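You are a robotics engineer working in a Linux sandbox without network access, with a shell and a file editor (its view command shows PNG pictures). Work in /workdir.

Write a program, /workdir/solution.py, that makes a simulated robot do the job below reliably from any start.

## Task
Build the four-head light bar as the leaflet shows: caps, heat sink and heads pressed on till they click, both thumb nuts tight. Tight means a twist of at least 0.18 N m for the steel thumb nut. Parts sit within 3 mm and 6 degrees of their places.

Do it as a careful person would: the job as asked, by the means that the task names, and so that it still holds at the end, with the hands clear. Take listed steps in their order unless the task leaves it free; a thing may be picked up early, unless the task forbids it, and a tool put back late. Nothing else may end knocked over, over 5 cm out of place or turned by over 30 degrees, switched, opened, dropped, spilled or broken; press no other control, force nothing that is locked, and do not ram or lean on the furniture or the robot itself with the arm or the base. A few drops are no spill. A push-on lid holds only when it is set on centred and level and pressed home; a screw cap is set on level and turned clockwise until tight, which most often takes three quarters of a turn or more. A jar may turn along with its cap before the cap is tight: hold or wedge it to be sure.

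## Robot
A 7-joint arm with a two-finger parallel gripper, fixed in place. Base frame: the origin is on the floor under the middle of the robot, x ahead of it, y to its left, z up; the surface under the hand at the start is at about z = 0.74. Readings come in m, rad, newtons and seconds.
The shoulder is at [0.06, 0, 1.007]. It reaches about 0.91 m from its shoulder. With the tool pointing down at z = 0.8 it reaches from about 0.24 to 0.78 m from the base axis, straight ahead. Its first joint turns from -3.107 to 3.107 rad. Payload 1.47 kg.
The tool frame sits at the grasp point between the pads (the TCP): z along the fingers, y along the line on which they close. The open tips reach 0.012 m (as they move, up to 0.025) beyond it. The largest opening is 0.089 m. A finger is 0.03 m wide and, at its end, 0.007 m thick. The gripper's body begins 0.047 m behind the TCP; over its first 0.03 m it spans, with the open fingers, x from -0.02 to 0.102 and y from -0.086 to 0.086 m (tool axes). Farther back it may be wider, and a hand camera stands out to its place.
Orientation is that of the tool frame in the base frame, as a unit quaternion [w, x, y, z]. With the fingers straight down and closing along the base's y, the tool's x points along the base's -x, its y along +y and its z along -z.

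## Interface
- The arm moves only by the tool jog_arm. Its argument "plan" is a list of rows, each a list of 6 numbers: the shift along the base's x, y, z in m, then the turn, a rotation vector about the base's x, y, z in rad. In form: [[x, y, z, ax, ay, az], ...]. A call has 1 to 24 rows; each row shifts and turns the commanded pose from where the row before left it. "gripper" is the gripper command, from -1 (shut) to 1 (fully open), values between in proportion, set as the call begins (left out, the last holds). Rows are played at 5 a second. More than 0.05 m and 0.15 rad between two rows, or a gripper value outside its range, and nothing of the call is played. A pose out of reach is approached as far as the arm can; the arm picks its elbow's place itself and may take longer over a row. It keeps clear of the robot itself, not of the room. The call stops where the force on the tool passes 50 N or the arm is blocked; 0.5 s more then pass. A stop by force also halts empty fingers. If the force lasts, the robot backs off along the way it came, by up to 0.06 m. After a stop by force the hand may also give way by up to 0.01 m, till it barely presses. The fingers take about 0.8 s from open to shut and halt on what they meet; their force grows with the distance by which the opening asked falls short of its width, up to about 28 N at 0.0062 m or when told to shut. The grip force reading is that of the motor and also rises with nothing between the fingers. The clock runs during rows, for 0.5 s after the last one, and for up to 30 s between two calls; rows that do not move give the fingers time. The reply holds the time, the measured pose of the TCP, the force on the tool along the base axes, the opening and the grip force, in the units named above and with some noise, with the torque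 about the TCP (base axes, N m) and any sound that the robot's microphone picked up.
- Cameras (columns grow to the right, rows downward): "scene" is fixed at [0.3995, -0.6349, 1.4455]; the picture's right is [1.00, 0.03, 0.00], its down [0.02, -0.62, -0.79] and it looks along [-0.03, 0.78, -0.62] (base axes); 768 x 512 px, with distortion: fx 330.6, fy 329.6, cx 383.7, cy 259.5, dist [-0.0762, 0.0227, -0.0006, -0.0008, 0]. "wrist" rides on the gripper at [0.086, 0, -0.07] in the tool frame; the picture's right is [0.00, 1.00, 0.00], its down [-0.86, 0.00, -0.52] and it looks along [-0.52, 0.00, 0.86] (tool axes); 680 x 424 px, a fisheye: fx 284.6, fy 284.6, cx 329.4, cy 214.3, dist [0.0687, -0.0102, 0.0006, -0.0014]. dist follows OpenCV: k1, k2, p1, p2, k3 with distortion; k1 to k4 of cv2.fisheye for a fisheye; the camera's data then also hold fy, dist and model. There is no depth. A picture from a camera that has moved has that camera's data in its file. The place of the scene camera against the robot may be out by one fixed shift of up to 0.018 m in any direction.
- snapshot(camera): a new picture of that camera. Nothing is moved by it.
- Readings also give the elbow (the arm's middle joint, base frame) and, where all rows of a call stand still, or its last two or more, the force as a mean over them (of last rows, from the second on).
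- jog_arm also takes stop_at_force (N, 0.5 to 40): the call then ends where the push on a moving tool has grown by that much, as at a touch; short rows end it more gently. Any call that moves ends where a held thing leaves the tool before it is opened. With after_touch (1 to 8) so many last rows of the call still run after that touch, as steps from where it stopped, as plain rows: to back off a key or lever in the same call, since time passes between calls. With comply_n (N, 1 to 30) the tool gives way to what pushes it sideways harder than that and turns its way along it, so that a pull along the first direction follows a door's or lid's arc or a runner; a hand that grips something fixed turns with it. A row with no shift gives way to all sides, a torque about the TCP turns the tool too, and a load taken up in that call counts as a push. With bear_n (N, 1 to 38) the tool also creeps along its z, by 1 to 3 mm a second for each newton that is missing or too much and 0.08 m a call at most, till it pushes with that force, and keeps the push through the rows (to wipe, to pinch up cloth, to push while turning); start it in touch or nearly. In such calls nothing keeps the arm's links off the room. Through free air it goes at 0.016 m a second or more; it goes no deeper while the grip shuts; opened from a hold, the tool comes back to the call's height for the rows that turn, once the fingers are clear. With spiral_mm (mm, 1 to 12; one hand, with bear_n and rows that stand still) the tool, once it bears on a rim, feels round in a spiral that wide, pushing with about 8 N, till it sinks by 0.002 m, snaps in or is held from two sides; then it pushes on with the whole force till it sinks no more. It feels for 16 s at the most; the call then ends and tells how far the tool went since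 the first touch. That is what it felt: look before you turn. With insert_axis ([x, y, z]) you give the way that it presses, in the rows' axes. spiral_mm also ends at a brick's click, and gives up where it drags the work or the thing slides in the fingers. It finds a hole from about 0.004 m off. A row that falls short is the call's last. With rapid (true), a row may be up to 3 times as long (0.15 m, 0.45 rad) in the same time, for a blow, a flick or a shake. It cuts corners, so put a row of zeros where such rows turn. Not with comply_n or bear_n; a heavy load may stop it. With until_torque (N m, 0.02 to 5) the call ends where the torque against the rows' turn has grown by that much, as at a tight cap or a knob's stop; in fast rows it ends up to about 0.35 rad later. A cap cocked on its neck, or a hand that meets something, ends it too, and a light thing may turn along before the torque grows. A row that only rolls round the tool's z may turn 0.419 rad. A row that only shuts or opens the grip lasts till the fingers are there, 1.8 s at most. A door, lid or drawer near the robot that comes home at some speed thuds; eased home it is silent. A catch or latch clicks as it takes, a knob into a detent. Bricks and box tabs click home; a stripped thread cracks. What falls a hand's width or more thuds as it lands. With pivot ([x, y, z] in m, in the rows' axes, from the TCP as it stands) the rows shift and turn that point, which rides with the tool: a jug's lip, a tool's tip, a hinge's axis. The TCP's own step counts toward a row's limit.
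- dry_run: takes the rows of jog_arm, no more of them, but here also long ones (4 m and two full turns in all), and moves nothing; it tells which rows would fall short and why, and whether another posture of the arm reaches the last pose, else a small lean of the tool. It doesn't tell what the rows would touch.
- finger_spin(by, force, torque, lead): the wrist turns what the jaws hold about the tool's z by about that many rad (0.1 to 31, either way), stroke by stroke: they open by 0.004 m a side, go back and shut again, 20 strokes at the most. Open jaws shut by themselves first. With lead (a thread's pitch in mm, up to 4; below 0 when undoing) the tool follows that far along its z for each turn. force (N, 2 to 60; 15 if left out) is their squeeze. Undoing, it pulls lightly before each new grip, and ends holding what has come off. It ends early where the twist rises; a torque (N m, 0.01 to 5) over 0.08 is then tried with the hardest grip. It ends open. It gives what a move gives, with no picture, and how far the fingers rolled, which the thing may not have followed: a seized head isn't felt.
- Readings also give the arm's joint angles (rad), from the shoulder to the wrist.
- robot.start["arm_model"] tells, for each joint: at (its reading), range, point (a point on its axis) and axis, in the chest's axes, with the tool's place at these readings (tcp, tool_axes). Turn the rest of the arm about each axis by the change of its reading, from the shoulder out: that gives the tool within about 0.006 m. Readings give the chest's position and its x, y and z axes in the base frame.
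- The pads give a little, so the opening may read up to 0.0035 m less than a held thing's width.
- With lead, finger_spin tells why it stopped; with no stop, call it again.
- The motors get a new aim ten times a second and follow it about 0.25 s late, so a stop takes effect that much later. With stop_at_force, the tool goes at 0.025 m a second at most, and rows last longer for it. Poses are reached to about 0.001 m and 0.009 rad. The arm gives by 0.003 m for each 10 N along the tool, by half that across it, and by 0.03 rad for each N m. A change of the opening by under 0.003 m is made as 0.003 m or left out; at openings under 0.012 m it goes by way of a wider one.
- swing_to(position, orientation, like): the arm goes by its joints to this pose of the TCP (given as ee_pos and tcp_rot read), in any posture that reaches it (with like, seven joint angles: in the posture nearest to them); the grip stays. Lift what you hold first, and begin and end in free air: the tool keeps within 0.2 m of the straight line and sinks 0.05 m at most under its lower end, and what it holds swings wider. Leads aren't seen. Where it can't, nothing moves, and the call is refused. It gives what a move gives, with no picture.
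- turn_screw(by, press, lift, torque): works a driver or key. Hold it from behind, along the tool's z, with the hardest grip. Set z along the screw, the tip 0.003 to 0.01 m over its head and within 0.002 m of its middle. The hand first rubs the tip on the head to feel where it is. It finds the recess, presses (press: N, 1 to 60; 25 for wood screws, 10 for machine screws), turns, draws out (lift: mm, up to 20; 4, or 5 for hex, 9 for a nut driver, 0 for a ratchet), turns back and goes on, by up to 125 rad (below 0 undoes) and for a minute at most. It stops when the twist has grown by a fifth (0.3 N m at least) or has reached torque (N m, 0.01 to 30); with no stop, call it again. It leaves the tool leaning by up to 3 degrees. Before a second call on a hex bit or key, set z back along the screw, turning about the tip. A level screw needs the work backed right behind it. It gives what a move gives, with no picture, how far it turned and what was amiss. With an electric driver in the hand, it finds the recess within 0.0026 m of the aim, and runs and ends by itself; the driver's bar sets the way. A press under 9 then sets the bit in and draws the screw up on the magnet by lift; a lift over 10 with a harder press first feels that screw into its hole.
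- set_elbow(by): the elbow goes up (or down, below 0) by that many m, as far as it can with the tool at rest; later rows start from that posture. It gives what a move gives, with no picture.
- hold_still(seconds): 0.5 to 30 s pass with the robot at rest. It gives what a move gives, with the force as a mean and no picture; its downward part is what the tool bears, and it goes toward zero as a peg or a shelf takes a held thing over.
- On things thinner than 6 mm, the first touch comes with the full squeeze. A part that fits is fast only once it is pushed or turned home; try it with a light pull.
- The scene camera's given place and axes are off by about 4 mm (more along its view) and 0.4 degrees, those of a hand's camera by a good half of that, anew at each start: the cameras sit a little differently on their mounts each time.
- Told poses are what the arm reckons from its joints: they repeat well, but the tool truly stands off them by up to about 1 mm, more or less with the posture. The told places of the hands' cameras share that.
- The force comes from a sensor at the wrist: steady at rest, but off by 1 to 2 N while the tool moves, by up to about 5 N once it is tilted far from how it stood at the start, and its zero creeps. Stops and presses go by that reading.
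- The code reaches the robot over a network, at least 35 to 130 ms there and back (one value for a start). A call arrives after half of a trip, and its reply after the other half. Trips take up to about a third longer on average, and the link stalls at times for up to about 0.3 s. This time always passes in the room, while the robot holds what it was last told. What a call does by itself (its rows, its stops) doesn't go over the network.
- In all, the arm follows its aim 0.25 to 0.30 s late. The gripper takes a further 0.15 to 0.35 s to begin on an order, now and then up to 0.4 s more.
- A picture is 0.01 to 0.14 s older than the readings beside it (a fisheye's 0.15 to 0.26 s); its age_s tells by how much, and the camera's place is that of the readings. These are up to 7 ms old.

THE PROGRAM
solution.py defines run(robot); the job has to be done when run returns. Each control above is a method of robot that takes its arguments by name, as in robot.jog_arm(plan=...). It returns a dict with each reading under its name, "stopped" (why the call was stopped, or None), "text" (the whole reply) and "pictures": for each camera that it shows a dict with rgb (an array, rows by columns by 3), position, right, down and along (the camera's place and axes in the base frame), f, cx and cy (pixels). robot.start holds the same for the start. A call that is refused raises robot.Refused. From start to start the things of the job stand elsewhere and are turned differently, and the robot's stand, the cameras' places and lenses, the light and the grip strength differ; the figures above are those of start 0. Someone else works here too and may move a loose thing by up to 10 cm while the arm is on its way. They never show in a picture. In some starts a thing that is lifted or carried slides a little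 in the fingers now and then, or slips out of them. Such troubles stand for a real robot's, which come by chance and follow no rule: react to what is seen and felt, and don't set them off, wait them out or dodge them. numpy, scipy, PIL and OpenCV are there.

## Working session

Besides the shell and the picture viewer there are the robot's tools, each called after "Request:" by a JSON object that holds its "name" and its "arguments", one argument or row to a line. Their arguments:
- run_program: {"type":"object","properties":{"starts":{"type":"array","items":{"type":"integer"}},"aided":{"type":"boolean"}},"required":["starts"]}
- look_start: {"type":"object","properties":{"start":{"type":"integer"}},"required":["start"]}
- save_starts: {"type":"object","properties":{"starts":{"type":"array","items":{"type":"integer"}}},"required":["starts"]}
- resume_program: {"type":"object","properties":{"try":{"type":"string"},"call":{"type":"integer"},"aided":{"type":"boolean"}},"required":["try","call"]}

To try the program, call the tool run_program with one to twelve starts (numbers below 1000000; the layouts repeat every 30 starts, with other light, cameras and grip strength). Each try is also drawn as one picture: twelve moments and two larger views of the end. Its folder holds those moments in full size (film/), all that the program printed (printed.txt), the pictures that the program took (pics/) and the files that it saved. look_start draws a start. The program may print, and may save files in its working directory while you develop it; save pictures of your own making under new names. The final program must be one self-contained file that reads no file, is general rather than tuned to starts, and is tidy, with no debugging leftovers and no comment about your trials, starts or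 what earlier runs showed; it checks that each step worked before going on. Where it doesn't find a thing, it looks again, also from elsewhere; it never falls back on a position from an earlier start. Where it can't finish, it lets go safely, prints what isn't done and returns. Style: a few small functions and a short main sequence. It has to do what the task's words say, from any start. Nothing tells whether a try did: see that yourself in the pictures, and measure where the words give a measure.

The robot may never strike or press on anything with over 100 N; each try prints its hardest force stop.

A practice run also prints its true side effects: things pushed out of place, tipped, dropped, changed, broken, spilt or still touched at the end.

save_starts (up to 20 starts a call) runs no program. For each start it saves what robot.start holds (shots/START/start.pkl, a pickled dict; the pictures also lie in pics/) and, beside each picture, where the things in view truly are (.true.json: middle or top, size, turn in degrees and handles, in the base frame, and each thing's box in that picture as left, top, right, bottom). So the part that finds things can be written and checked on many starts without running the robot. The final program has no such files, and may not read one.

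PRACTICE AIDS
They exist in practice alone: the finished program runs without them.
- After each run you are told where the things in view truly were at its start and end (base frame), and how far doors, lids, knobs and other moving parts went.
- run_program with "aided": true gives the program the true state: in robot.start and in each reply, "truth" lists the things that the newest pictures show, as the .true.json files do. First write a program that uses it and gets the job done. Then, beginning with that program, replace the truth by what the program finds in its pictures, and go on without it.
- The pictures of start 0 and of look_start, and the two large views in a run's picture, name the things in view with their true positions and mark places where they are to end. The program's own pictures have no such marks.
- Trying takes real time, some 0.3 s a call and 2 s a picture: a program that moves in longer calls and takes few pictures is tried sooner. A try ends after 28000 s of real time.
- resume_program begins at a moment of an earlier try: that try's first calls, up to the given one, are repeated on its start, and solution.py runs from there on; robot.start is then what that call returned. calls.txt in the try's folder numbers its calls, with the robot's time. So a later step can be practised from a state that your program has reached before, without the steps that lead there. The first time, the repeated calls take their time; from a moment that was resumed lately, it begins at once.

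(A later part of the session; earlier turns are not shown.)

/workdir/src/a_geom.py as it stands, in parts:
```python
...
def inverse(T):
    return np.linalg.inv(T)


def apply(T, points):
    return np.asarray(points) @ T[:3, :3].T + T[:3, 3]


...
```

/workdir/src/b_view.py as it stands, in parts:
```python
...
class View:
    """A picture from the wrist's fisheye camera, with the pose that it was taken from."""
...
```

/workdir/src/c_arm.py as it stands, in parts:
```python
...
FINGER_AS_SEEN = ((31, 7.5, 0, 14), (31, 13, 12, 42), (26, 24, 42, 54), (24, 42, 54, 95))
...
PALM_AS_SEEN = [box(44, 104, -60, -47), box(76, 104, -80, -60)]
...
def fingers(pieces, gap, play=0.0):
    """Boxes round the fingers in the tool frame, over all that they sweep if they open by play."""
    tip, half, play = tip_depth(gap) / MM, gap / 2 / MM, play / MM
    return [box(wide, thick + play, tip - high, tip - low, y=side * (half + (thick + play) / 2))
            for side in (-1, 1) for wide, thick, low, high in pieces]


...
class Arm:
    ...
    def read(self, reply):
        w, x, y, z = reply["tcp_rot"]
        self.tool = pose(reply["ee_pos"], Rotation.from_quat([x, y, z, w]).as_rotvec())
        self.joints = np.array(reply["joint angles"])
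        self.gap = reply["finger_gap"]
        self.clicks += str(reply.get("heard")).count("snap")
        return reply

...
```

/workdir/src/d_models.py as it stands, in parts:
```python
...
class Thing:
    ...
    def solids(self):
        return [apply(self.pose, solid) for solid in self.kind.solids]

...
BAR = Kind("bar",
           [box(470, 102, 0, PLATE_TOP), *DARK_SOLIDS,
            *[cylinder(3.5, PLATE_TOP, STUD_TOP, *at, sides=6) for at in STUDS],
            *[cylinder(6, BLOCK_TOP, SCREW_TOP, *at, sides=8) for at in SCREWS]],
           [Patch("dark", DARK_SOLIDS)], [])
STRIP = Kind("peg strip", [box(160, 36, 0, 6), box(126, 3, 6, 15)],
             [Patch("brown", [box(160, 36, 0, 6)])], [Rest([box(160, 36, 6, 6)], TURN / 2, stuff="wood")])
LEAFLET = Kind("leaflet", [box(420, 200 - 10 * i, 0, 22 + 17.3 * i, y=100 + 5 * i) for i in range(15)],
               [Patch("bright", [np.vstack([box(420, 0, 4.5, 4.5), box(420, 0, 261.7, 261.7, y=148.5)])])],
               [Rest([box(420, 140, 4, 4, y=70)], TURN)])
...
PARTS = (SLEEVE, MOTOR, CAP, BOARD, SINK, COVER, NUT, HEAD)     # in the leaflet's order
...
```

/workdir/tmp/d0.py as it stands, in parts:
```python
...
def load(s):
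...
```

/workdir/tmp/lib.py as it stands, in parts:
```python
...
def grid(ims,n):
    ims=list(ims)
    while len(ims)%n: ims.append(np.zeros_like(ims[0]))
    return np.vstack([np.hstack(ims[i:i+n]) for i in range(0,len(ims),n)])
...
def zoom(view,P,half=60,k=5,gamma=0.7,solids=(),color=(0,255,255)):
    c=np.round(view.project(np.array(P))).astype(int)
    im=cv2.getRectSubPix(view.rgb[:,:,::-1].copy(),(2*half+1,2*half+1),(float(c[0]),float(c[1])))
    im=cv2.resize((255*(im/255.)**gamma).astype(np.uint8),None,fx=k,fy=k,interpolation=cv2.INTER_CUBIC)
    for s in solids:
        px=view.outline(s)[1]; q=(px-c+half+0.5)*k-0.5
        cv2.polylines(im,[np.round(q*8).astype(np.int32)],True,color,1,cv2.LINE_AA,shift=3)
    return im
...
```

```bash
cd /workdir; cat > tmp/sumlog.py <<'EOF'
import sys,re,glob
def show(d,only=None):
    print('=====',d)
    cur=''
    for l in open(d+'/log.txt'):
        l=l.strip()
        m=re.match(r'#(\d+) (\S+) +(.*)',l)
        if not m: print(l); continue
        c,t,r=m.groups()
        r=r.replace('-0.0,','0,').replace('0.0,','0,').replace(', ',',')
        if r.startswith('take'):
            if cur: print(cur)
            a=re.match(r'take (.*?) \[(.*?)\] w (\S+) play (\S+) lean (\S+) skew (\S+) cost (\S+)',r)
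            cur=f"#{c} {a[1]}"+(f" w{a[3]}p{a[4]}l{float(a[5]):.1f}s{a[6]}" if float(a[7])>0.9 or float(a[5])>0.01 else '')
        elif r.startswith('hover'): cur+=' hov '+r.split()[-1][:4]
        elif r.startswith('close'): cur+=' cl '+r.split()[1].split(',')[0][1:]+'/'+r.split()[-1][:4]
        elif r.startswith('gripped'): cur+=' g'+r.split()[1]
        elif r.startswith('in hand'): p=r.split(); v=eval(p[2]); cur+=f' ih({v[0]:.1f},{v[2]:.1f},{float(p[3]):.2f})/{p[4][:4]}'
        elif r.startswith('bar '): p=r.split(); v=eval(p[1]); cur+=f' b({v[0]:.1f},{v[1]:.1f})/{p[3][:4]}'
        elif r.split()[0] in('sunk','spiral','pushed'): v=eval(r.split()[1]); cur+=f' {r.split()[0][:2]}({v[0]:.1f},{v[1]:.1f},{v[2]:.1f})'
        elif r.startswith('proud'): cur+=' PR '+r.split()[-3][:5]+' c'+r.split()[-1]
        elif r.startswith('TROUBLE'): cur+=f' !!#{c} '+r[8:50]
        elif r.startswith('parked'): cur+=' parked'
        elif r.startswith('>') and 'heard' in r: cur+=' <'+re.search(r"'heard': '(.*?)'",r)[1]+'>'
        elif r.startswith('> finger_spin'): cur+=' spin'+re.search(r"rolled': ([-\d.]+)",r)[1][:4]
        elif r.startswith('REFUSED') or r.startswith('detour'): cur+=' '+r[:30]
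    print(cur)
for a in sys.argv[2:]: show(f'runs/{sys.argv[1]}_start{a}')
EOF
python tmp/sumlog.py 016 60 67 74 76
```

```text
===== runs/016_start60
#39 sleeve hov 0.98 cl -0.6/0.67 g14 ih(2.4,-1.6,0.05)/0.33 b(0.1,0.3)/0.87 su(0.8,0.2,40.2) PR -0.53 c0
#62 sleeve hov 0.98 cl -0.22/0.71 g14.8 ih(4.6,-4.0,0.06)/0.31 b(0.2,-0.4)/0.93 su(0.2,0.4,40.0) PR -0.23 c0
#85 sleeve hov 1 cl -0.1/0.69 g14 ih(5.4,-4.2,0.08)/0.35 b(-0.5,0.1)/0.86 su(0.8,0.6,39.9) PR -0.43 c0
#107 sleeve w15p7l0.3s0 hov 0.97 cl -0.33/0.95 g14.8 parked
#122 sleeve hov 0.98 cl 0.03/0.71 g14 ih(-0.7,0.0,0.01)/0.40 b(0.0,-0.0)/0.85 su(0.5,-0.2,39.6) PR -0.53 c0
#144 motor w44p7l0.7s0 hov 0.96 cl -0.09/0.82 g44 parked
#159 motor hov 0.99 cl 0.06/0.71 g44 ih(-2.1,1.2,-0.02)/0.43 b(0.3,0.2)/0.89 su(-0.8,0.4,52.2) sp(0.6,1.1,40.4) PR -0.56 c0
#182 motor w13p5l0.0s0 hov 0.93 cl -0.38/0.81 g12.8 parked
#197 motor hov 1 cl -0.19/0.85 g44 ih(1.2,-1.0,0.01)/0.47 b(-0.1,-0.1)/0.82 su(1.0,-0.2,40.7) PR -0.56 c0
#220 cap hov 0.73 cl 0.27/0.68 g14 ih(-3.9,3.4,-0.01)/0.79 b(0.1,0.2)/0.91 su(-0.0,0.9,74.5) pu(0.2,4.7,69.7) PR -4.77 c0
#243 cap hov 0.96 cl 0.03/0.88 g14 ih(-3.2,3.0,-0.01)/0.89 b(0.2,-0.1)/0.94 su(0.1,0.4,76.1) sp(0.1,-3.3,68.7) <snap> pu(0.4,-3.1,67.5) PR 0.033 c1
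#269 cap w14p3.5l0.0s0 hov 0.73 cl 0.49/0.80 g14 ih(-3.1,3.3,-0.01)/0.85 b(-0.2,-0.2)/0.84 su(-0.2,0.3,75.5) sp(-1.9,5.4,66.2) pu(-1.9,5.8,66.2) PR -0.86 c0
#294 cap w14p7l0.3s0 hov 1 cl 0.04/0.7 g14 parked
#309 cap hov 0.93 cl 0.51/0.73 g14 ih(-3.0,3.0,-0.01)/0.88 b(-0.1,-0.2)/0.86 su(0.0,1.1,75.4) sp(-1.9,4.5,66.5) pu(-2.0,4.8,66.3) PR -1.17 c0
#335 board w50p19l0.9s0.55 hov 0.78 cl -0.08/0.73 g52 parked
#350 board hov 0.21 !!#354 the board is no longer where it was
#384 board hov 0.79 cl -0.52/0.70 g49.6 ih(2.9,-2.5,0.08)/0.58 b(0.0,0.6)/0.88 su(0.1,-0.1,56.0) sp(1.2,2.2,48.3) PR -0.56 c0
#408 heat sink hov 0.99 cl -0.96/0.94 g24 ih(-2.0,0.3,0.03)/0.46 b(0.2,-0.2)/0.87 su(-0.3,-0.1,58.2) sp(1.3,-2.1,55.8) su(-0.1,0.5,58.3) sp(1.5,-2.4,55.3) su(-0.2,0.8,57.9) sp(1.0,-2.4,55.2) !!#439 the heat sink doesn't go into its place parked
#475 heat sink hov 0.99 cl -0.32/0.87 g24 ih(-1.6,1.3,-0.03)/0.41 b(-0.3,0.0)/0.79 su(-0.2,1.0,55.5) sp(1.9,-1.7,52.7) pu(1.7,-0.9,52.3) <snap> PR -0.26 c1
#498 cover hov 0.63 cl -0.96/0.54 g40 !!#509 the cover slipped out
#539 cover hov 0.60 cl -0.64/0.54 g40 ih(1.6,-1.4,0.00)/0.43 b(0.9,0.6)/0.50 su(0.1,-0.2,53.1) sp(-0.7,-1.9,38.3) pu(-0.9,-1.1,38.5) PR -0.56 c0
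#562 thumb nut hov 0.98 cl -0.82/0.80 g24 ih(-1.5,1.3,0.00)/0.64 b(-1.0,-0.6)/0.52 su(-0.5,-0.0,102.1) sp(1.2,1.1,96.3) spin18.1 spin15.5 spin4.74 PR 0.033 c0
#590 thumb nut hov 1 cl -0.86/0.81 g26 ih(-2.2,1.6,-0.02)/0.60 b(-1.5,-1.0)/0.47 su(0.2,0.3,102.1) sp(2.8,-0.0,96.0) spin18.6 spin15.7 spin4.29 PR 0.033 c0
#616 head hov 0.92 cl -0.97/0.57 g50 ih(0.5,0.9,0.02)/0.39 b(1.9,0.9)/0.64 su(0.1,-0.6,104.1) sp(0.4,-1.0,97.8) <snap> pu(0.7,-1.1,91.6) PR -0.59 c1
#641 head hov 0.91 cl -1.02/0.65 g50 ih(4.1,-5.0,0.07)/0.18 b(-0.7,-0.1)/0.76 su(0.5,-0.1,109.7) sp(1.6,-1.4,103.1) su(1.1,-0.9,107.9) sp(1.4,-1.1,102.6) su(1.0,-1.0,107.5) sp(1.3,-1.1,102.7) !!#674 the head doesn't go into its place parked
#710 head hov 0.89 cl -0.95/0.53 g50 ih(0.5,-0.4,0.01)/0.24 b(-0.2,0.3)/0.77 su(0.5,-0.4,104.4) sp(1.6,-1.4,97.5) <snap> pu(1.6,-1.3,91.7) PR -0.69 c1
#735 head hov 0.92 cl -0.55/0.59 g50 ih(0.7,0.3,0.03)/0.44 b(-0.6,-0.1)/0.68 su(0.4,-0.1,105.0) sp(2.2,-1.7,99.6) <snap> pu(2.1,-1.4,91.4) PR -0.69 c1
#761 head w50p7l0.3s0 hov 0.81 cl -0.43/0.72 g50 parked
#776 head hov 0.93 cl -0.55/0.59 g50 ih(-0.1,0.7,0.03)/0.49 b(1.1,-0.0)/0.57 su(0.1,-0.1,105.6) sp(1.1,-1.9,99.7) <snap> pu(1.0,-1.6,91.5) PR -0.89 c1
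===== runs/016_start67
#45 sleeve hov 0.95 cl -0.29/0.74 g14.8 ih(3.9,-3.1,0.04)/0.32 b(0.4,-0.3)/0.88 su(-0.4,0.4,39.9) PR 0.142 c0
#68 sleeve hov 1 cl -0.39/0.83 g14.8 ih(0.3,-0.9,-0.01)/0.62 b(0.0,-0.0)/0.96 su(-0.1,-0.3,77.1) sp(-0.2,-0.6,39.3) PR 0.442 c0
#91 sleeve hov 0.98 cl 0/0 !!#102 the fingers didn't get hold of the sleeve
#133 sleeve hov 1 cl 0.05/0.91 g14 ih(5.2,-5.1,0.04)/0.44 b(-0.6,-0.2)/0.87 su(0.2,0.2,39.2) PR 0.442 c0
#154 sleeve w15p4l0.6s0 hov 0.93 cl 0.25/0.74 g14.4 parked
#169 sleeve hov 1 cl -0.03/0.77 g14.4 ih(-1.3,0.7,-0.02)/0.56 b(-0.1,0.5)/0.80 su(-0.2,0.1,39.6) PR 0.342 c0
#193 motor hov 1 cl 0.65/0.78 g44 ih(0.9,-0.5,0.02)/0.49 b(0.6,0.1)/0.88 su(-0.6,0.4,40.7) PR 0.308 c0
#217 motor w44p7l0.3s0 hov 0.98 cl -0.11/0.96 g44 parked
#232 motor hov 1 cl 0.08/0.75 g44 ih(-0.3,0.6,0.01)/0.42 b(-0.4,-0.3)/0.80 su(-0.4,0.2,40.8) PR 0.108 c0
#256 cap hov 0.83 cl -0.48/0.82 g14 ih(-3.8,3.7,-0.00)/0.7 b(0.3,0.4)/0.89 su(-0.2,0.4,74.7) pu(-0.1,5.6,70.3) <thud> PR -3.99 c0
#281 cap hov 0.86 cl 0.19/0.90 g14 ih(-2.1,0.7,-0.00)/0.82 b(0.1,0.1)/0.95 su(0.0,0.4,70.6) <snap> pu(-0.4,0.2,69.3) PR 0.908 c1
#306 cap hov 0.9 cl 0.1/0.91 g13.6 ih(-5.0,4.8,-0.01)/1 b(-0.5,-0.3)/0.86 su(0.0,0.3,73.9) pu(-0.3,4.5,64.4) <thud> PR -4.19 c0
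#329 cap w14p7l0.3s0 hov 0.77 cl -0.16/0.72 g14 parked
#344 cap hov 1 cl -0.18/0.87 g14 ih(-2.6,1.7,-0.01)/0.94 b(-0.0,-0.3)/0.86 su(-0.6,0.4,77.0) sp(-0.6,-2.4,69.4) <snap> pu(-0.1,-2.3,68.3) PR 0.808 c1
#370 board hov 0.79 cl -0.88/0.68 g49.6 ih(1.6,-1.8,0.04)/0.33 b(0.4,0.2)/0.80 su(-0.5,-0.1,48.4) PR 0.208 c0
#392 heat sink hov 0.99 cl -1.08/0.92 g24 ih(-0.1,0.4,-0.01)/0.60 b(-0.2,0.3)/0.83 su(0.2,0.8,55.4) <snap> sp(0.2,-1.8,51.6) pu(0.3,-1.1,51.6) PR 0.608 c1
#418 cover hov 0.68 cl -0.65/0.64 g40 !!#429 the cover slipped out
#459 cover hov 0.70 cl -0.77/0.64 g40 ih(1.3,-1.1,0.00)/0.43 b(-0.5,0.7)/0.43 su(-0.5,-0.1,36.3) PR 0.308 c0
#482 thumb nut hov 1 cl 0.04/0.71 g24 ih(1.6,-1.8,0.03)/0.64 b(1.0,0.9)/0.55 su(-1.0,-0.0,96.0) spin18.1 spin15.7 spin4.27 PR 1.11 c0
#509 thumb nut hov 1 cl -0.13/0.41 g25.6 ih(-1.6,1.3,-0.01)/0.74 b(-1.6,-1.9)/0.35 su(0.2,0.4,101.6) sp(-1.2,-0.9,96.2) spin19.5 spin15.7 spin6.72 PR 0.608 c0
#537 head hov 0.93 cl -1.27/0.67 g50 ih(-0.4,1.6,0.03)/0.47 b(0.2,-0.4)/0.63 su(-0.9,-0.5,104.7) sp(-0.9,-1.6,97.7) <snap> pu(-1.1,-1.7,92.1) PR 0.082 c1
#562 head hov 0.82 cl -1.66/0.49 g50 ih(0.1,1.2,0.03)/0.43 b(-0.5,-0.0)/0.79 su(-0.1,-0.4,105.1) sp(-0.9,-2.2,99.7) <snap> pu(-0.9,-2.1,91.8) PR 0.082 c1
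#587 head w50p7l0.6s0 hov 0.83 cl -0.4/0.59 g50 parked
#602 head hov 0.94 cl -1.06/0.70 g50 ih(0.6,-0.0,0.01)/0.52 b(-1.3,0.2)/0.78 su(-0.2,-0.2,105.6) sp(0.4,-2.1,100.0) <snap> pu(0.1,-2.0,92.0) PR -0.01 c1
#628 head w50p7l0.6s0 hov 0.75 cl -0.29/0.54 g50 parked
#643 head hov 0.91 cl -1.23/0.64 g50 ih(-0.5,1.1,0.02)/0.46 b(1.1,-0.4)/0.65 su(-0.1,-0.5,104.4) sp(-0.7,-1.7,97.6) <snap> pu(-0.8,-1.5,91.8) PR -0.01 c1
===== runs/016_start74
#39 sleeve hov 1 cl -0.4/0.84 g14.8 ih(4.6,-3.9,0.04)/0.49 b(0.2,-0.0)/0.90 su(0.1,0.0,82.9) sp(0.6,4.5,43.3) pu(0.6,4.6,43.3) PR 0.652 c0
#62 sleeve hov 0.98 cl -0.38/0.83 g14.8 ih(1.2,-2.8,-0.03)/0.72 b(0.3,0.2)/0.9 su(0.1,0.8,42.6) pu(0.2,0.7,42.4) PR 0.652 c0
#86 sleeve hov 0.70 cl -0.39/0.37 g14.8 ih(3.1,-2.4,0.03)/0.50 b(-0.5,-0.2)/0.84 su(-0.4,0.3,81.7) sp(0.7,3.2,42.4) pu(0.6,3.4,42.4) PR 0.652 c0
#111 sleeve hov 1 cl -1.34/0.92 g14 ih(-0.6,-0.1,-0.01)/0.71 b(0.1,-0.1)/0.85 su(0.2,0.2,39.9) PR 0.852 c0
#135 motor w44p20l0.6s0.55 hov 0.95 cl -0.14/0.90 !!#146 the fingers didn't get hold of the motor
#177 motor w44p20l0.7s0.3 hov 0.99 cl -0.23/0.83 g44.4 parked
#191 motor hov 1 cl -0.08/0.80 g44 ih(-1.6,1.0,-0.01)/0.59 b(0.1,0.1)/0.88 su(0.6,0.5,40.8) PR 0.718 c0
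#213 motor w13p5l0.5s0 hov 0.99 cl -0.26/0.99 g12.8 parked
#228 motor hov 1 cl -0.25/0.84 g44 ih(-0.6,0.2,-0.01)/0.76 b(0.1,-0.3)/0.72 su(0.2,0.2,41.1) PR 0.318 c0
#251 cap hov 0.96 cl -0.14/0.98 g13.6 ih(-2.3,1.6,-0.01)/0.88 b(0.1,0.4)/0.91 su(0.1,0.0,70.9) <snap> pu(0.1,-0.1,69.6) PR 1.02 c1
#274 cap hov 1 cl -0.51/0.95 g13.6 ih(-2.4,2.7,-0.00)/0.93 b(-0.2,-0.3)/0.93 su(0.2,0.7,76.3) sp(0.2,-3.4,68.9) <snap> pu(0.4,-2.8,67.6) PR 1.02 c1
#298 cap w14p3.5l0.0s0 hov 0.9 cl 0.01/0.91 g14 ih(-1.8,2.4,-0.01)/1 b(0.0,0.2)/0.81 su(0.6,0.4,76.7) sp(-0.2,-1.9,68.8) <snap> pu(0.4,-2.0,67.5) PR 0.918 c1
#322 cap w14p7l0.5s0 hov 0.96 cl 0.03/0.87 g14 parked
#337 cap hov 0.96 cl 0.16/0.97 g14 ih(-1.1,-0.1,-0.00)/0.62 b(-0.1,-0.2)/0.81 su(0.3,0.2,71.4) <snap> pu(0.2,0.2,69.8) PR 0.818 c1
#360 board hov 0.75 cl -0.32/0.71 g49.6 ih(-0.5,0.1,-0.00)/0.46 b(0.4,0.1)/0.81 su(-0.2,0.5,48.5) PR 0.318 c0
#382 heat sink hov 0.81 cl -1.21/0.96 g24 ih(0.6,-1.1,-0.01)/0.86 b(-0.2,0.1)/0.79 su(0.1,-0.1,52.9) pu(0.1,-0.0,52.9) <snap> PR 0.718 c1
#405 cover hov 0.62 cl -0.99/0.52 g40 ih(0.5,-1.8,-0.00)/0.49 b(0.1,0.5)/0.43 su(-0.3,-0.2,36.2) PR 0.718 c0
#429 thumb nut hov 1 cl -0.73/0.82 g24 ih(-2.2,1.7,-0.03)/0.65 b(0.2,-0.4)/0.45 su(0.1,-0.2,99.4) sp(0.1,-0.1,99.3) su(0.1,0.0,99.5) sp(0.0,0.1,99.4) su(0.1,-0.4,99.3) sp(0.1,-0.8,99.1) !!#459 the thumb nut doesn't go into its place parked
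#495 thumb nut hov 1 cl -0.47/0.88 g24 ih(-0.2,0.3,-0.02)/0.77 b(0.1,-0.1)/0.46 su(-0.0,-0.0,101.3) sp(-0.0,-1.1,96.0) spin18.5 spin15.3 spin4.32 PR 0.818 c0
#522 thumb nut hov 1 cl -0.71/0.89 g24 ih(0.1,-1.0,0.02)/0.78 b(-2.0,-0.1)/0.46 su(0.1,0.1,101.8) sp(1.9,0.2,95.7) spin18.8 spin15.7 spin3.87 PR 1.12 c0
#548 head hov 0.90 cl -1.02/0.54 g50 ih(1.1,0.3,0.03)/0.61 b(2.5,0.5)/0.68 su(-0.6,-0.4,105.3) sp(-0.3,-2.3,100.0) <snap> pu(-0.4,-1.8,91.4) PR 0.193 c1
#574 head hov 0.92 cl -0.58/0.6 g50 ih(0.7,0.1,0.03)/0.55 b(-0.8,0.1)/0.68 su(0.4,-0.9,104.2) sp(0.3,-1.9,97.4) <snap> pu(0.5,-1.7,91.8) PR 0.293 c1
#600 head hov 0.94 cl -1.49/0.59 g50 ih(3.6,-0.5,0.11)/0.13 b(-1.1,0.2)/0.72 su(0.9,0.1,105.4) sp(1.9,-0.3,104.0) su(1.2,0.1,108.3) sp(1.4,-0.1,105.4) su(1.1,-0.1,106.3) sp(1.7,-1.2,105.3) !!#633 the head doesn't go into its place parked
#669 head hov 0.95 cl -0.75/0.61 g50 <thud> !!#679 the head slipped out
#709 head hov 0.92 cl -0.81/0.64 g50 ih(0.9,-0.0,0.04)/0.63 b(0.1,-0.1)/0.69 su(0.1,-0.6,104.8) sp(1.3,-1.6,97.8) <snap> pu(1.4,-1.6,91.7) PR 0.193 c1
#732 head w50p7l0.7s0 hov 0.83 cl -0.33/0.73 g50 parked
#747 head hov 0.93 cl -0.73/0.65 g50 ih(0.8,0.3,0.04)/0.61 b(1.1,0.2)/0.63 su(0.5,-0.9,104.6) sp(0.1,-1.9,98.1) <snap> pu(0.3,-1.5,91.7) PR 0.493 c1
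===== runs/016_start76
#39 sleeve hov 0.88 cl -0.84/0.58 g14 ih(3.5,-3.3,0.03)/0.47 b(0.2,-0.4)/0.92 su(0.0,0.2,82.2) sp(-0.4,2.8,43.2) pu(-0.5,3.0,43.2) PR 0.181 c0
#63 sleeve hov 1 cl -0.92/0.81 g14 ih(3.6,-4.5,-0.02)/0.55 b(-0.1,0.1)/0.88 su(0.1,-0.1,83.5) sp(-0.4,2.6,44.3) pu(-0.4,2.8,44.2) PR 0.080 c0
#89 sleeve hov 0.98 cl -0.58/0.91 g14.9 ih(4.1,-3.6,0.03)/0.40 b(-0.2,-0.1)/0.86 su(0.0,0.1,40.2) PR 0.181 c0
#112 sleeve hov 1 cl -0.55/0.90 g14.9 ih(0.2,-1.5,-0.01)/0.68 b(0.0,-0.1)/0.86 su(-0.1,-0.4,39.6) PR 0.281 c0
#136 motor hov 1 cl -0.2/0.96 g44 ih(0.4,-0.4,0.01)/0.58 b(0.1,0.1)/0.85 su(-0.1,0.1,40.3) PR 0.247 c0
#159 motor hov 0.99 cl -0.22/0.91 g44 ih(-0.5,0.3,0.00)/0.61 b(0.1,-0.1)/0.84 su(-0.2,-0.2,41.0) PR 0.147 c0
#183 cap hov 0.96 cl -0.66/0.98 g14 ih(-4.5,5.1,-0.01)/0.95 b(0.1,0.1)/0.91 su(-0.3,-0.0,74.1) pu(-0.7,4.5,68.9) PR -4.25 c0
#208 cap hov 0.86 cl -0.58/0.94 g13.6 ih(-3.3,3.2,-0.00)/0.95 b(-0.0,0.1)/0.93 su(0.2,0.3,75.6) sp(-0.1,4.5,66.5) pu(-0.1,4.7,66.4) PR -0.65 c0
#232 cap hov 0.96 cl -0.95/0.93 g14 ih(-3.4,3.7,-0.01)/1 b(-0.2,-0.1)/0.85 su(0.4,0.0,74.9) pu(0.2,4.7,69.1) PR -4.35 c0
#257 cap hov 0.83 cl -0.39/0.73 g13.6 ih(-2.9,2.3,-0.01)/0.65 b(0.1,-0.1)/0.88 su(0.2,-0.4,75.9) sp(-0.8,-3.5,68.2) <snap> pu(-0.5,-3.4,66.9) PR 0.547 c1
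#281 board hov 0.75 cl -0.78/0.63 g49.6 ih(-0.3,-0.8,0.02)/0.40 b(0.1,0.1)/0.71 su(-0.2,0.2,48.1) PR 0.046 c0
#305 heat sink hov 0.98 cl -1.17/0.96 g24 ih(2.7,-2.0,0.02)/0.76 b(-0.1,0.3)/0.82 su(-0.2,0.8,55.0) sp(0.2,0.5,55.2) su(-0.3,0.2,56.1) sp(0.4,0.3,55.2) su(0.3,0.4,55.1) sp(-0.9,0.6,55.4) !!#337 the heat sink doesn't go into its place parked
#373 heat sink hov 0.99 cl -0.88/0.97 g24 ih(0.5,-1.0,-0.00)/0.78 b(-0.1,-0.1)/0.79 su(0.2,-0.2,54.5) sp(0.2,-1.2,53.1) <snap> pu(0.2,-0.2,51.6) PR 0.347 c1
#397 cover hov 0.71 cl -1.34/0.58 g40 ih(1.6,-1.2,0.00)/0.39 b(-0.2,0.8)/0.44 su(1.6,-0.6,44.7) sp(-1.1,-0.8,36.0) PR -0.05 c0
#422 thumb nut hov 0.98 cl -1.28/0.83 g24 ih(0.3,-0.5,0.00)/0.83 b(0.5,-0.5)/0.43 su(0.1,0.1,96.0) spin17.9 spin15.5 spin4.73 PR 0.447 c0
#449 thumb nut hov 0.98 cl -1.02/0.76 g26 ih(-1.0,1.0,-0.00)/0.77 b(-1.2,-1.3)/0.45 su(0.9,-0.3,100.9) sp(0.9,-0.9,95.8) spin18.8 spin15.7 spin3.59 PR 0.547 c0
#477 head hov 0.92 cl -1.02/0.62 g50 ih(2.4,-0.5,0.04)/0.17 b(2.2,1.1)/0.71 <snap> su(-1.1,0.0,107.5) sp(-1.2,0.2,107.3) su(-1.2,0.2,107.5) sp(-0.8,0.6,107.5) su(-1.1,0.1,107.8) sp(-1.2,-0.2,107.5) !!#510 the head doesn't go into its place <pop>
```

```bash
cd /workdir; python tmp/sumlog.py 016 62 64 65 81 86 88 89
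```

```text
===== runs/016_start62
#39 sleeve hov 1 cl -0.5/0.88 g14.1 !!#50 the arm was stopped on its way: the held t
===== runs/016_start64
#39 sleeve hov 1 cl -0.43/0.82 g13.9 ih(4.5,-4.5,0.06)/0.52 b(0.0,-0.2)/0.89 su(-0.1,-0.1,83.3) sp(-0.6,-6.2,43.8) pu(-0.8,-5.6,43.8) PR 0.214 c0
#62 sleeve hov 0.96 cl -0.44/0.72 g13.9 ih(3.8,-2.7,0.02)/0.52 b(0.4,0.1)/0.87 su(0.0,-0.1,81.8) sp(-0.2,2.7,42.5) pu(-0.2,2.9,42.5) PR 0.214 c0
#88 sleeve hov 1 cl -0.78/0.74 g14.4 ih(5.8,-4.6,0.06)/0.52 b(-0.7,-0.0)/0.89 su(0.1,-0.1,83.4) sp(3.2,-6.2,44.2) pu(3.2,-5.8,44.2) PR 0.214 c0
#114 sleeve hov 1 cl -0.29/0.76 g14.9 ih(0.1,-0.8,0.01)/0.64 b(0.3,-0.2)/0.90 su(-0.2,-0.0,39.6) PR 0.314 c0
#136 motor hov 0.99 cl -0.08/0.93 g43.9 !!#149 something is in the hand's way parked
#185 motor hov 0.98 cl -0.18/0.79 g43.9 !!#197 something is in the hand's way parked
#233 motor hov 0.98 cl -0.25/0.8 g43.9 !!#245 something is in the hand's way
===== runs/016_start65
#39 sleeve hov 1 cl -0.36/0.82 g14.4 ih(5.6,-4.1,0.07)/0.57 b(0.2,0.1)/0.88 su(0.5,-0.5,82.7) sp(2.9,-5.9,43.6) pu(2.9,-5.4,43.5) PR -1.4 c0
#64 sleeve hov 0.97 cl -0.53/0.75 g13.9 ih(6.3,-5.0,0.07)/0.56 b(-0.1,-0.1)/0.93 su(-0.0,0.4,83.8) sp(3.4,-5.3,44.4) pu(3.1,-4.5,44.4) PR -1.4 c0
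#88 sleeve hov 1 cl -0.12/0 !!#99 the fingers didn't get hold of the sleeve
#130 sleeve w15p3.5l0.0s0 hov 0.95 cl -0.48/0.81 g14.4 ih(6.1,-3.7,0.05)/0.56 b(-0.2,-0.1)/0.84 su(0.2,-0.4,82.8) sp(-0.1,4.2,43.1) pu(-0.1,4.4,43.1) PR -1.4 c0
#155 sleeve w15p4l0.9s0 detour -0.00898 hov 0.87 cl -0.04/0.81 g13.9 REFUSED swing_to it found no w parked
#173 sleeve hov 1 cl -0.12/0.81 g14.9 ih(-1.1,1.1,-0.02)/0.52 b(-0.0,0.0)/0.88 su(-0.0,0.0,77.6) sp(-0.2,-0.8,39.7) PR -1.2 c0
#196 motor hov 0.99 cl -0.15/0.75 g43.9 !!#209 something is in the hand's way parked
#245 motor hov 0.99 cl 0.51/0.80 g43.9 !!#257 something is in the hand's way parked
#293 motor hov 0.99 cl -0.07/0.82 g43.9 !!#305 something is in the hand's way parked
#341 motor hov 1 cl -0.31/0.82 g43.9 !!#353 something is in the hand's way parked
#389 motor hov 0.97 cl 0.16/0.79 g43.9 !!#401 something is in the hand's way parked
===== runs/016_start81
#39 sleeve hov 0.98 cl -0.31/0.82 g14.8 ih(4.0,-3.3,0.05)/0.31 b(0.1,0.0)/0.88 su(-0.7,-0.5,39.5) PR -0.45 c0
#61 sleeve hov 1 cl -0.24/0.75 g14 ih(0.7,-0.9,0.01)/0.30 b(0.2,-0.2)/0.91 su(-0.7,-0.6,39.5) PR -0.65 c0
#85 sleeve hov 1 cl -0.32/0.88 g14 ih(3.5,-3.1,0.05)/0.46 b(-0.4,0.1)/0.92 su(-0.0,-0.2,81.5) sp(-0.7,3.2,42.1) pu(-0.5,3.3,42.1) PR -0.55 c0
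#109 sleeve hov 0.97 cl -0.32/0.74 g14 ih(-0.6,-1.2,-0.01)/0.37 b(-0.1,0.3)/0.94 su(-0.6,0.1,39.3) PR -0.45 c0
#131 motor hov 0.99 cl -0.11/0.86 g44 ih(0.4,0.4,0.01)/0.36 b(0.4,-0.2)/0.9 su(-0.8,-0.1,41.2) PR -0.38 c0
#154 motor w44p7l0.3s0 hov 0.99 cl -0.53/0.94 g44 parked
#169 motor hov 0.98 cl 0.28/0.68 g44 ih(0.5,-1.0,0.01)/0.33 b(-0.1,-0.2)/0.88 su(-0.8,0.1,40.4) PR -0.68 c0
#193 cap hov 0.72 cl -0.23/0.65 g14 ih(-5.2,4.4,-0.01)/0.87 b(-0.2,0.2)/0.88 su(-0.6,0.3,73.9) pu(-0.6,4.8,64.9) PR -5.09 c0
#218 cap hov 0.69 cl -0.18/0.67 g13.6 ih(-4.9,3.6,-0.01)/0.63 b(0.3,-0.3)/0.94 su(0.2,-0.0,74.7) pu(0.0,5.6,67.8) PR -1.39 c0
#243 cap hov 0.79 cl 0.43/0.77 g14 ih(-6.8,5.3,-0.02)/0.83 b(-0.3,0.4)/0.92 su(0.8,0.7,73.1) pu(1.7,3.7,69.1) <thud> PR -4.99 c0
#266 cap w14p7l0.1s0 hov 0.93 cl -0.2/0.86 g13.6 parked
#281 cap hov 0.96 cl 0.14/0.94 g14 ih(-0.5,-0.2,-0.00)/0.77 b(0.2,-0.3)/0.91 su(-0.4,-0.0,77.1) sp(-0.7,-0.4,70.9) <snap> pu(-1.0,-0.4,69.6) PR 0.112 c1
#307 board hov 0.70 cl -0.22/0.64 g49.6 ih(0.8,-2.4,0.00)/0.37 b(-0.1,-0.1)/0.87 su(-0.7,0.8,50.5) sp(-0.5,0.8,49.1) PR -0.88 c0
#332 heat sink w24p3.5l0.0s0 hov 0.96 cl -0.87/0.80 g24 !!#344 the heat sink slipped out !!#374 no heat sink is to be seen !!#404 no heat sink is to be seen !!#434 no heat sink is to be seen !!#464 no heat sink is to be seen
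===== runs/016_start86
#39 sleeve hov 1 cl -0.64/0.79 g14 ih(3.0,-2.1,0.04)/0.48 b(0.1,-0.2)/0.88 su(-0.3,-0.4,81.0) sp(-0.2,1.9,41.6) pu(-0.2,1.9,41.6) PR -0.64 c0
#62 sleeve hov 1 cl -0.42/0.73 g14 ih(5.7,-4.3,0.07)/0.51 b(0.1,0.1)/0.90 su(-0.1,0.1,82.9) sp(-1.5,-7.6,43.9) pu(-1.6,-7.3,43.9) PR -5.85 c0
#88 sleeve hov 1 cl 0/0 !!#99 the fingers didn't get hold of the sleeve
#130 sleeve hov 1 cl -0.37/0.81 g14.4 ih(5.9,-5.2,0.06)/0.48 b(-0.3,-0.0)/0.92 su(0.2,-0.3,84.1) sp(0.1,-6.0,45.0) pu(0.1,-5.6,45.0) PR -0.74 c0 !!#155 the hand can't get at the sleeve !!#186 the hand can't get at the sleeve
#216 sleeve w15p4l0.6s0 hov 0.47 cl 0.19/0.19 g14.8 parked
#230 sleeve hov 0.48 cl -1.23/0.19 !!#241 the fingers didn't get hold of the sleeve
#272 sleeve w15p4l0.6s0 hov 0.97 cl -0.21/0.68 g14 parked
#286 sleeve hov 0.98 cl -0.09/0.84 g14 ih(-0.5,-0.3,-0.02)/0.69 b(0.2,0.0)/0.93 su(-0.2,-0.2,39.8) PR -0.64 c0
#310 motor w44p20l0.5s-0.55 hov 0.96 cl -0.35/0.84 g44.8 !!#323 something is in the hand's way
===== runs/016_start88
#39 sleeve hov 0.99 cl -0.22/0.73 g14.1 ih(3.3,-2.8,0.06)/0.51 b(0.1,-0.1)/0.88 su(-0.0,-0.3,82.0) sp(0.5,3.0,42.6) pu(0.2,3.1,42.6) PR 0.073 c0
#64 sleeve hov 0.93 cl 0.08/0.76 g14.7 ih(5.3,-4.1,0.06)/0.54 b(0.3,0.0)/0.89 su(-0.1,-0.1,83.3) sp(2.4,-6.6,44.2) pu(2.0,-5.8,44.1) PR -0.32 c0
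#90 sleeve hov 0.98 cl -0.5/0.71 g14.7 ih(4.1,-2.5,0.06)/0.38 b(-0.5,-0.1)/0.78 su(0.7,-0.5,77.0) sp(0.5,-0.7,39.7) PR 0.073 c0
#113 sleeve hov 0.84 cl -0.12/0.50 g14.1 ih(-0.9,-0.1,-0.01)/0.58 b(0.1,-0.2)/0.77 su(0.3,0.0,39.8) PR -0.12 c0
#137 motor hov 0.97 !!#144 something is in the hand's way
#175 motor w44p7l0.1s0 hov 0.98 cl -0.02/0.94 g44.1 parked
#189 motor hov 0.99 cl -0.48/0.65 g44.1 ih(-1.2,0.8,-0.00)/0.59 b(0.3,0.1)/0.85 su(0.3,0.3,40.3) PR -0.06 c0
#211 motor w44p7l0.1s0 hov 0.97 cl -0.11/0.93 g44.1 parked
#226 motor hov 0.96 cl -0.14/0.63 g44.1 ih(-0.9,0.4,-0.00)/0.48 b(-0.1,-0.1)/0.72 su(0.2,0.3,40.5) PR -0.06 c0
#250 cap hov 0.86 cl -0.25/0.69 g14.1 ih(-6.0,5.3,-0.01)/0.99 b(0.0,0.1)/0.89 su(0.0,0.3,72.8) pu(-1.6,2.3,63.8) PR -0.56 c0
#273 cap hov 0.71 cl -0.03/0.51 g14.1 ih(-4.2,2.8,-0.01)/0.83 b(0.1,-0.1)/0.92 su(-0.1,0.9,75.8) sp(-2.8,3.7,66.6) pu(-2.9,4.1,66.4) PR -0.86 c0
#299 cap hov 0.96 cl -0.18/0.86 g13.7 ih(-6.5,6.0,-0.02)/0.90 b(-0.2,-0.1)/0.76 su(0.1,0.3,72.6) pu(-0.9,1.6,63.4) PR -0.36 c0
#322 cap hov 0.9 cl 0/0.80 g14.1 ih(-2.3,1.8,-0.01)/0.70 b(0.1,-0.0)/0.80 su(-0.1,0.1,71.0) <snap> pu(0.2,0.1,69.7) PR 0.34 c1
#345 board w50p7l0.6s0 hov 0.66 cl -0.47/0.57 g49.6 parked
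#360 board hov 0.78 cl -0.58/0.63 g49.6 ih(0.0,-0.2,0.01)/0.61 b(0.2,0.1)/0.90 su(-0.1,-0.1,48.2) PR -0.16 c0
#384 heat sink w24p7l0.5s0 hov 0.93 cl -0.32/0.94 g23.9 parked
#399 heat sink hov 0.96 cl -0.78/0.87 g23.9 ih(0.8,-1.4,0.00)/0.70 b(-0.1,-0.1)/0.79 su(0.4,0.2,52.7) pu(0.4,0.5,52.2) <snap> PR -0.06 c1
#424 cover w38p7l0.2s0 hov 0.68 cl -0.37/0.56 g39.9 ih(0.8,-1.5,-0.01)/0.42 b(0.0,0.0)/0 su(-0.4,-0.0,65.5) sp(-2.3,-0.9,59.5) su(0.5,0.7,65.8) sp(-3.3,1.3,58.6) su(1.3,-0.2,82.1) sp(-5.7,1.4,58.5) !!#457 the cover doesn't go into its place
===== runs/016_start89
#39 sleeve hov 1 cl -0.54/0.80 g14.7 ih(2.4,-1.5,0.05)/0.43 b(0.3,-0.1)/0.91 su(-0.2,-0.2,39.7) PR 0.456 c0
#60 sleeve hov 1 cl -0.34/0.85 g14 ih(0.5,-0.4,0.01)/0.58 b(0.0,0.1)/0.89 su(-0.1,-0.7,39.6) PR 0.256 c0
#84 sleeve hov 0.98 cl -0.06/0.85 g14.7 ih(-1.0,0.5,0.00)/0.42 b(-0.4,0.1)/0.87 su(0.0,0.3,39.6) PR 0.256 c0
#106 sleeve hov 0.98 cl -0.65/0.85 g14.7 ih(-0.5,0.3,0.00)/0.57 b(-0.1,-0.3)/0.85 su(-0.2,-0.3,40.0) PR 0.556 c0
#130 motor hov 0.98 cl -0.05/0.82 g43.9 ih(0.2,-0.3,0.00)/0.50 b(0.2,0.1)/0.86 su(-0.3,0.5,40.5) PR 0.321 c0
#152 motor hov 0.99 cl -0.31/0.58 g43.9 ih(1.0,-0.9,0.01)/0.38 b(0.1,-0.1)/0.81 su(-0.8,0.0,40.6) PR 0.121 c0
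#176 cap hov 0.9 cl 0.06/0.77 g13.6 ih(-4.3,3.9,-0.01)/0.94 b(-0.1,0.1)/0.90 su(-0.6,0.8,75.3) sp(-0.4,-4.0,67.6) pu(-0.4,-3.4,67.5) <snap> PR 0.421 c1
#202 cap hov 0.96 cl 0.35/0.92 g13.6 ih(-2.5,1.6,-0.00)/0.88 b(0.2,0.1)/0.95 su(-0.8,1.0,76.5) sp(-0.9,-2.7,69.5) <snap> pu(-0.5,-2.8,68.2) PR 0.821 c1
#228 cap hov 0.86 cl -0.37/0.78 g14 <thud> !!#240 the arm was stopped on its way: the held t
```

```bash
cd /workdir; sh(){ echo "== $1"; sed -n "$2,$3p" runs/016_start$1/calls.log | sed -E 's/ J\[[^]]*\]//; s/ M\[[^]]*\]//' | cut -c1-230; }; sh 62 47 51; sh 60 506 510; sh 67 426 430; sh 74 676 680; sh 81 341 345; sh 89 237 241; sh 64 242 248
```

```text
== 62
#47 79.2 snapshot 0 [0] {} -> None FNone MNone gNone JNone  {'taken': ''}
#48 80.7 jog_arm 1 [0.0, 0.0, 0.0, 0.0, 0.0, 0.0] {'gripper': -1.0} -> [0.406, 0.4013, 0.7787] F[-0.2, -0.1, 0.4] g0.0141  {}
#49 82.6 jog_arm 6 [0.0, 0.0, 0.1295, 0.0, 0.0, 0.0] {} -> [0.4056, 0.4008, 0.9078] F[0.0, -0.1, -0.2] g0.0141  {}
#50 84.0 swing_to 0 [0] {} -> [0.5564, 0.2724, 0.9083] F[0.8, -2.5, 0.3] g0.0 the held thing left the tool {}
#51 85.2 jog_arm 2 [0.0, 0.0, 0.04, 0.0, 0.0, 0.0] {} -> [0.5521, 0.2785, 0.9487] F[-0.2, -0.1, 0.0] g0.0  {}
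== 60
#506 906.9 jog_arm 1 [0.0, 0.0, 0.0, 0.0, 0.0, 0.0] {} -> [0.7162, 0.0995, 0.8203] F[0.3, 0.3, 0.4] g0.0516  {}
#507 906.9 snapshot 0 [0] {} -> None FNone MNone gNone JNone  {'taken': ''}
#508 908.9 jog_arm 1 [0.0, 0.0, 0.0, 0.0, 0.0, 0.0] {'gripper': -1.0} -> [0.7156, 0.0997, 0.8206] F[-0.7, -0.5, 3.0] g0.04  {}
#509 910.7 jog_arm 6 [0.0, 0.0, 0.1301, 0.0, 0.0, 0.0] {} -> [0.7161, 0.0998, 0.9221] F[0.1, 0.2, 0.0] g0.0 stopped in row 5: the held thing left the tool {}
#510 912.5 swing_to 0 [0] {} -> [0.4372, 0.589, 0.968] F[-0.1, 0.1, -0.1] g0.0  {}
== 67
#426 724.1 jog_arm 1 [0.0, 0.0, 0.0, 0.0, 0.0, 0.0] {} -> [0.5476, 0.4063, 0.8186] F[0.4, 0.4, 0.6] g0.052  {}
#427 724.1 snapshot 0 [0] {} -> None FNone MNone gNone JNone  {'taken': ''}
#428 726.3 jog_arm 1 [0.0, 0.0, 0.0, 0.0, 0.0, 0.0] {'gripper': -1.0} -> [0.5474, 0.4064, 0.8188] F[0.1, -0.2, 0.4] g0.04  {}
#429 727.9 jog_arm 6 [0.0, 0.0, 0.13, 0.0, 0.0, 0.0] {} -> [0.5477, 0.406, 0.9191] F[0.1, 0.2, 0.3] g0.0 stopped in row 5: the held thing left the tool {}
#430 730.0 swing_to 0 [0] {} -> [-0.0052, 0.5852, 0.9679] F[0.0, 0.4, 0.9] g0.0  {}
== 74
#676 1450.0 jog_arm 1 [0.0, 0.0, 0.0, 0.0, 0.0, 0.0] {} -> [0.4775, -0.4442, 0.784] F[-0.3, -0.9, -0.1] g0.064  {}
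#677 1450.0 snapshot 0 [0] {} -> None FNone MNone gNone JNone  {'taken': ''}
#678 1452.0 jog_arm 1 [0.0, 0.0, 0.0, 0.0, 0.0, 0.0] {'gripper': -1.0} -> [0.4773, -0.4448, 0.784] F[-0.4, -1.0, -0.1] g0.05  {}
#679 1454.2 jog_arm 8 [0.0, 0.0, 0.1673, 0.0, 0.0, 0.0] {} -> [0.4777, -0.4436, 0.9521] F[-0.6, -1.3, -0.5] g0.0392 stopped in row 8: the held thing left the tool {'heard': 'thud'}
#680 1457.6 swing_to 0 [0] {} -> [0.4117, 0.4692, 0.968] F[0.5, -1.4, -0.6] g0.0  {}
== 81
#341 579.3 snapshot 0 [0] {} -> None FNone MNone gNone JNone  {'taken': ''}
#342 581.1 jog_arm 1 [0.0, 0.0, 0.0, 0.0, 0.0, 0.0] {'gripper': -1.0} -> [0.3857, -0.3746, 0.7759] F[0.5, -0.2, 0.7] g0.024  {}
#343 582.9 jog_arm 6 [0.0, 0.0, 0.1296, 0.0, 0.0, 0.0] {} -> [0.3856, -0.3745, 0.9052] F[0.4, -0.2, -0.2] g0.024  {}
#344 586.3 swing_to 0 [0] {} -> [0.4936, -0.1508, 0.9059] F[0.4, -0.5, 0.0] g0.0 the held thing left the tool {}
#345 588.7 swing_to 0 [0] {} -> [0.4032, 0.3008, 0.9603] F[0.5, -0.1, 0.1] g0.0  {}
== 89
#237 420.2 snapshot 0 [0] {} -> None FNone MNone gNone JNone  {'taken': ''}
#238 421.8 jog_arm 1 [0.0, 0.0, 0.0, 0.0, 0.0, 0.0] {'gripper': -1.0} -> [0.491, -0.127, 0.7689] F[-0.8, -0.6, -0.2] g0.014  {}
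#239 423.7 jog_arm 6 [0.0, 0.0, 0.1295, 0.0, 0.0, 0.0] {} -> [0.4912, -0.1271, 0.8982] F[-0.7, -0.5, -0.7] g0.014  {}
#240 425.5 swing_to 0 [0] {} -> [0.5182, -0.1166, 0.9004] F[-0.4, 0.5, -0.3] g0.0 the held thing left the tool {'heard': 'thud'}
#241 426.7 jog_arm 2 [0.0, 0.0, 0.04, 0.0, 0.0, 0.0] {} -> [0.5175, -0.1171, 0.9409] F[-0.7, -0.4, -0.7] g0.0  {}
== 64
#242 416.9 jog_arm 1 [0.0, 0.0, 0.0, 0.0, 0.0, 0.0] {'gripper': -1.0} -> [0.4982, 0.4049, 0.7864] F[0.4, -0.3, 0.3] g0.0439  {}
#243 418.7 jog_arm 6 [0.0, 0.0, 0.1297, 0.0, 0.0, 0.0] {} -> [0.4977, 0.4053, 0.9154] F[0.1, -0.1, -1.9] g0.0439  {}
#244 420.1 swing_to 0 [0] {} -> [0.534, 0.153, 0.9156] F[0.8, 0.0, -1.6] g0.0439  {}
#245 423.8 jog_arm 9 [-0.0003, 0.0013, -0.0652, 0.0, -0.002, 0.0029] {'stop_at_force': 5} -> [0.5345, 0.1555, 0.8538] F[-0.1, -0.2, 0.4] g0.0439 stopped in row 9: touch {}
#246 425.2 jog_arm 3 [0.0, 0.0, 0.0622, 0.0, 0.0, 0.0] {} -> [0.5336, 0.1554, 0.9157] F[0.5, 0.1, -1.7] g0.0439  {}
#247 427.3 swing_to 0 [0] {} -> [0.4468, 0.5318, 0.9168] F[0.3, 0.0, 0.1] g0.0187 the held thing left the tool {}
#248 428.5 jog_arm 2 [0.0, 0.0, 0.04, 0.0, 0.0, 0.0] {} -> [0.4468, 0.5316, 0.9572] F[0.3, 0.0, 0.4] g0.0  {}
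```

```bash
cd /workdir; cat >> tmp/lib.py <<'EOF'
from PIL import Image
KINDS={k.name:k for k in (*PARTS,BAR,STRIP,LEAFLET)}
def note(*a): pass
_shots={}
def shots(run):
    if run not in _shots: _shots[run]=pickle.load(open(f'/workdir/runs/{run}/shots.pkl','rb'))
    return _shots[run]
def shot(run,call,off=0):
    s=min(shots(run),key=lambda s:abs(s['call']-call))
    f=f"/workdir/runs/{run}/pics/{s['call']+off:03d}_wrist.png"
    pic=dict(s['pic'],rgb=np.array(Image.open(f).convert('RGB')))
    v=View(pic,s['mount'],[apply(s['tool'],x) for x in fingers(FINGER_AS_SEEN,s['gap'])+PALM_AS_SEEN]); v.s=s; v.tool=s['tool']
    st=s['state']
    if st:
        v.fitted=[Thing(KINDS[n],T) for n,T in st['fitted']]; v.loose=[Thing(KINDS[n],T) for n,T in st['loose']]; v.bar=v.fitted[0].pose
        v.held=st['held'] and Thing(KINDS[st['held'][0]],s['tool']@inverse(st['held'][1]))
    return v
def label(im,t): cv2.putText(im,t,(4,16),0,0.5,(0,255,255),1,cv2.LINE_AA); return im
def held_shots(run): return [s['call'] for s in shots(run) if s['state'] and s['state']['held']]
EOF
ls runs/016_start76/pics | tail -8; cat > tmp/s1.py <<'EOF'
exec(open('tmp/lib.py').read())
def after(run,c): return [x for x in held_shots(run) if x>c][0]
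cases=[('60',408),('60',475),('60',641),('60',710),('74',429),('74',495),('74',600),('74',709),('76',305),('76',373),('76',477),('60',384)]
ims=[]
for r,c in cases:
    run='016_start'+r; v=shot(run,after(run,c))
    ims.append(label(zoom(v,v.held.middle,half=90,k=2,solids=v.held.solids[:1]),f"{r} #{v.s['call']} {v.held.kind.name}"))
cv2.imwrite('tmp/l.png',grid(ims,4))
EOF
python tmp/s1.py
```

```text
513_wrist.json
513_wrist.png
533_wrist.json
533_wrist.png
538_wrist.json
538_wrist.png
544_wrist.json
544_wrist.pngTraceback (most recent call last):
  File "/workdir/tmp/s1.py", line 6, in <module>
    run='016_start'+r; v=shot(run,after(run,c))
                         ~~~~^^^^^^^^^^^^^^^^^^
  File "<string>", line 55, in shot
    fp = builtins.open(filename, "rb")
FileNotFoundError: [Errno 2] No such file or directory: '/workdir/runs/016_start60/pics/489_wrist.png'
```

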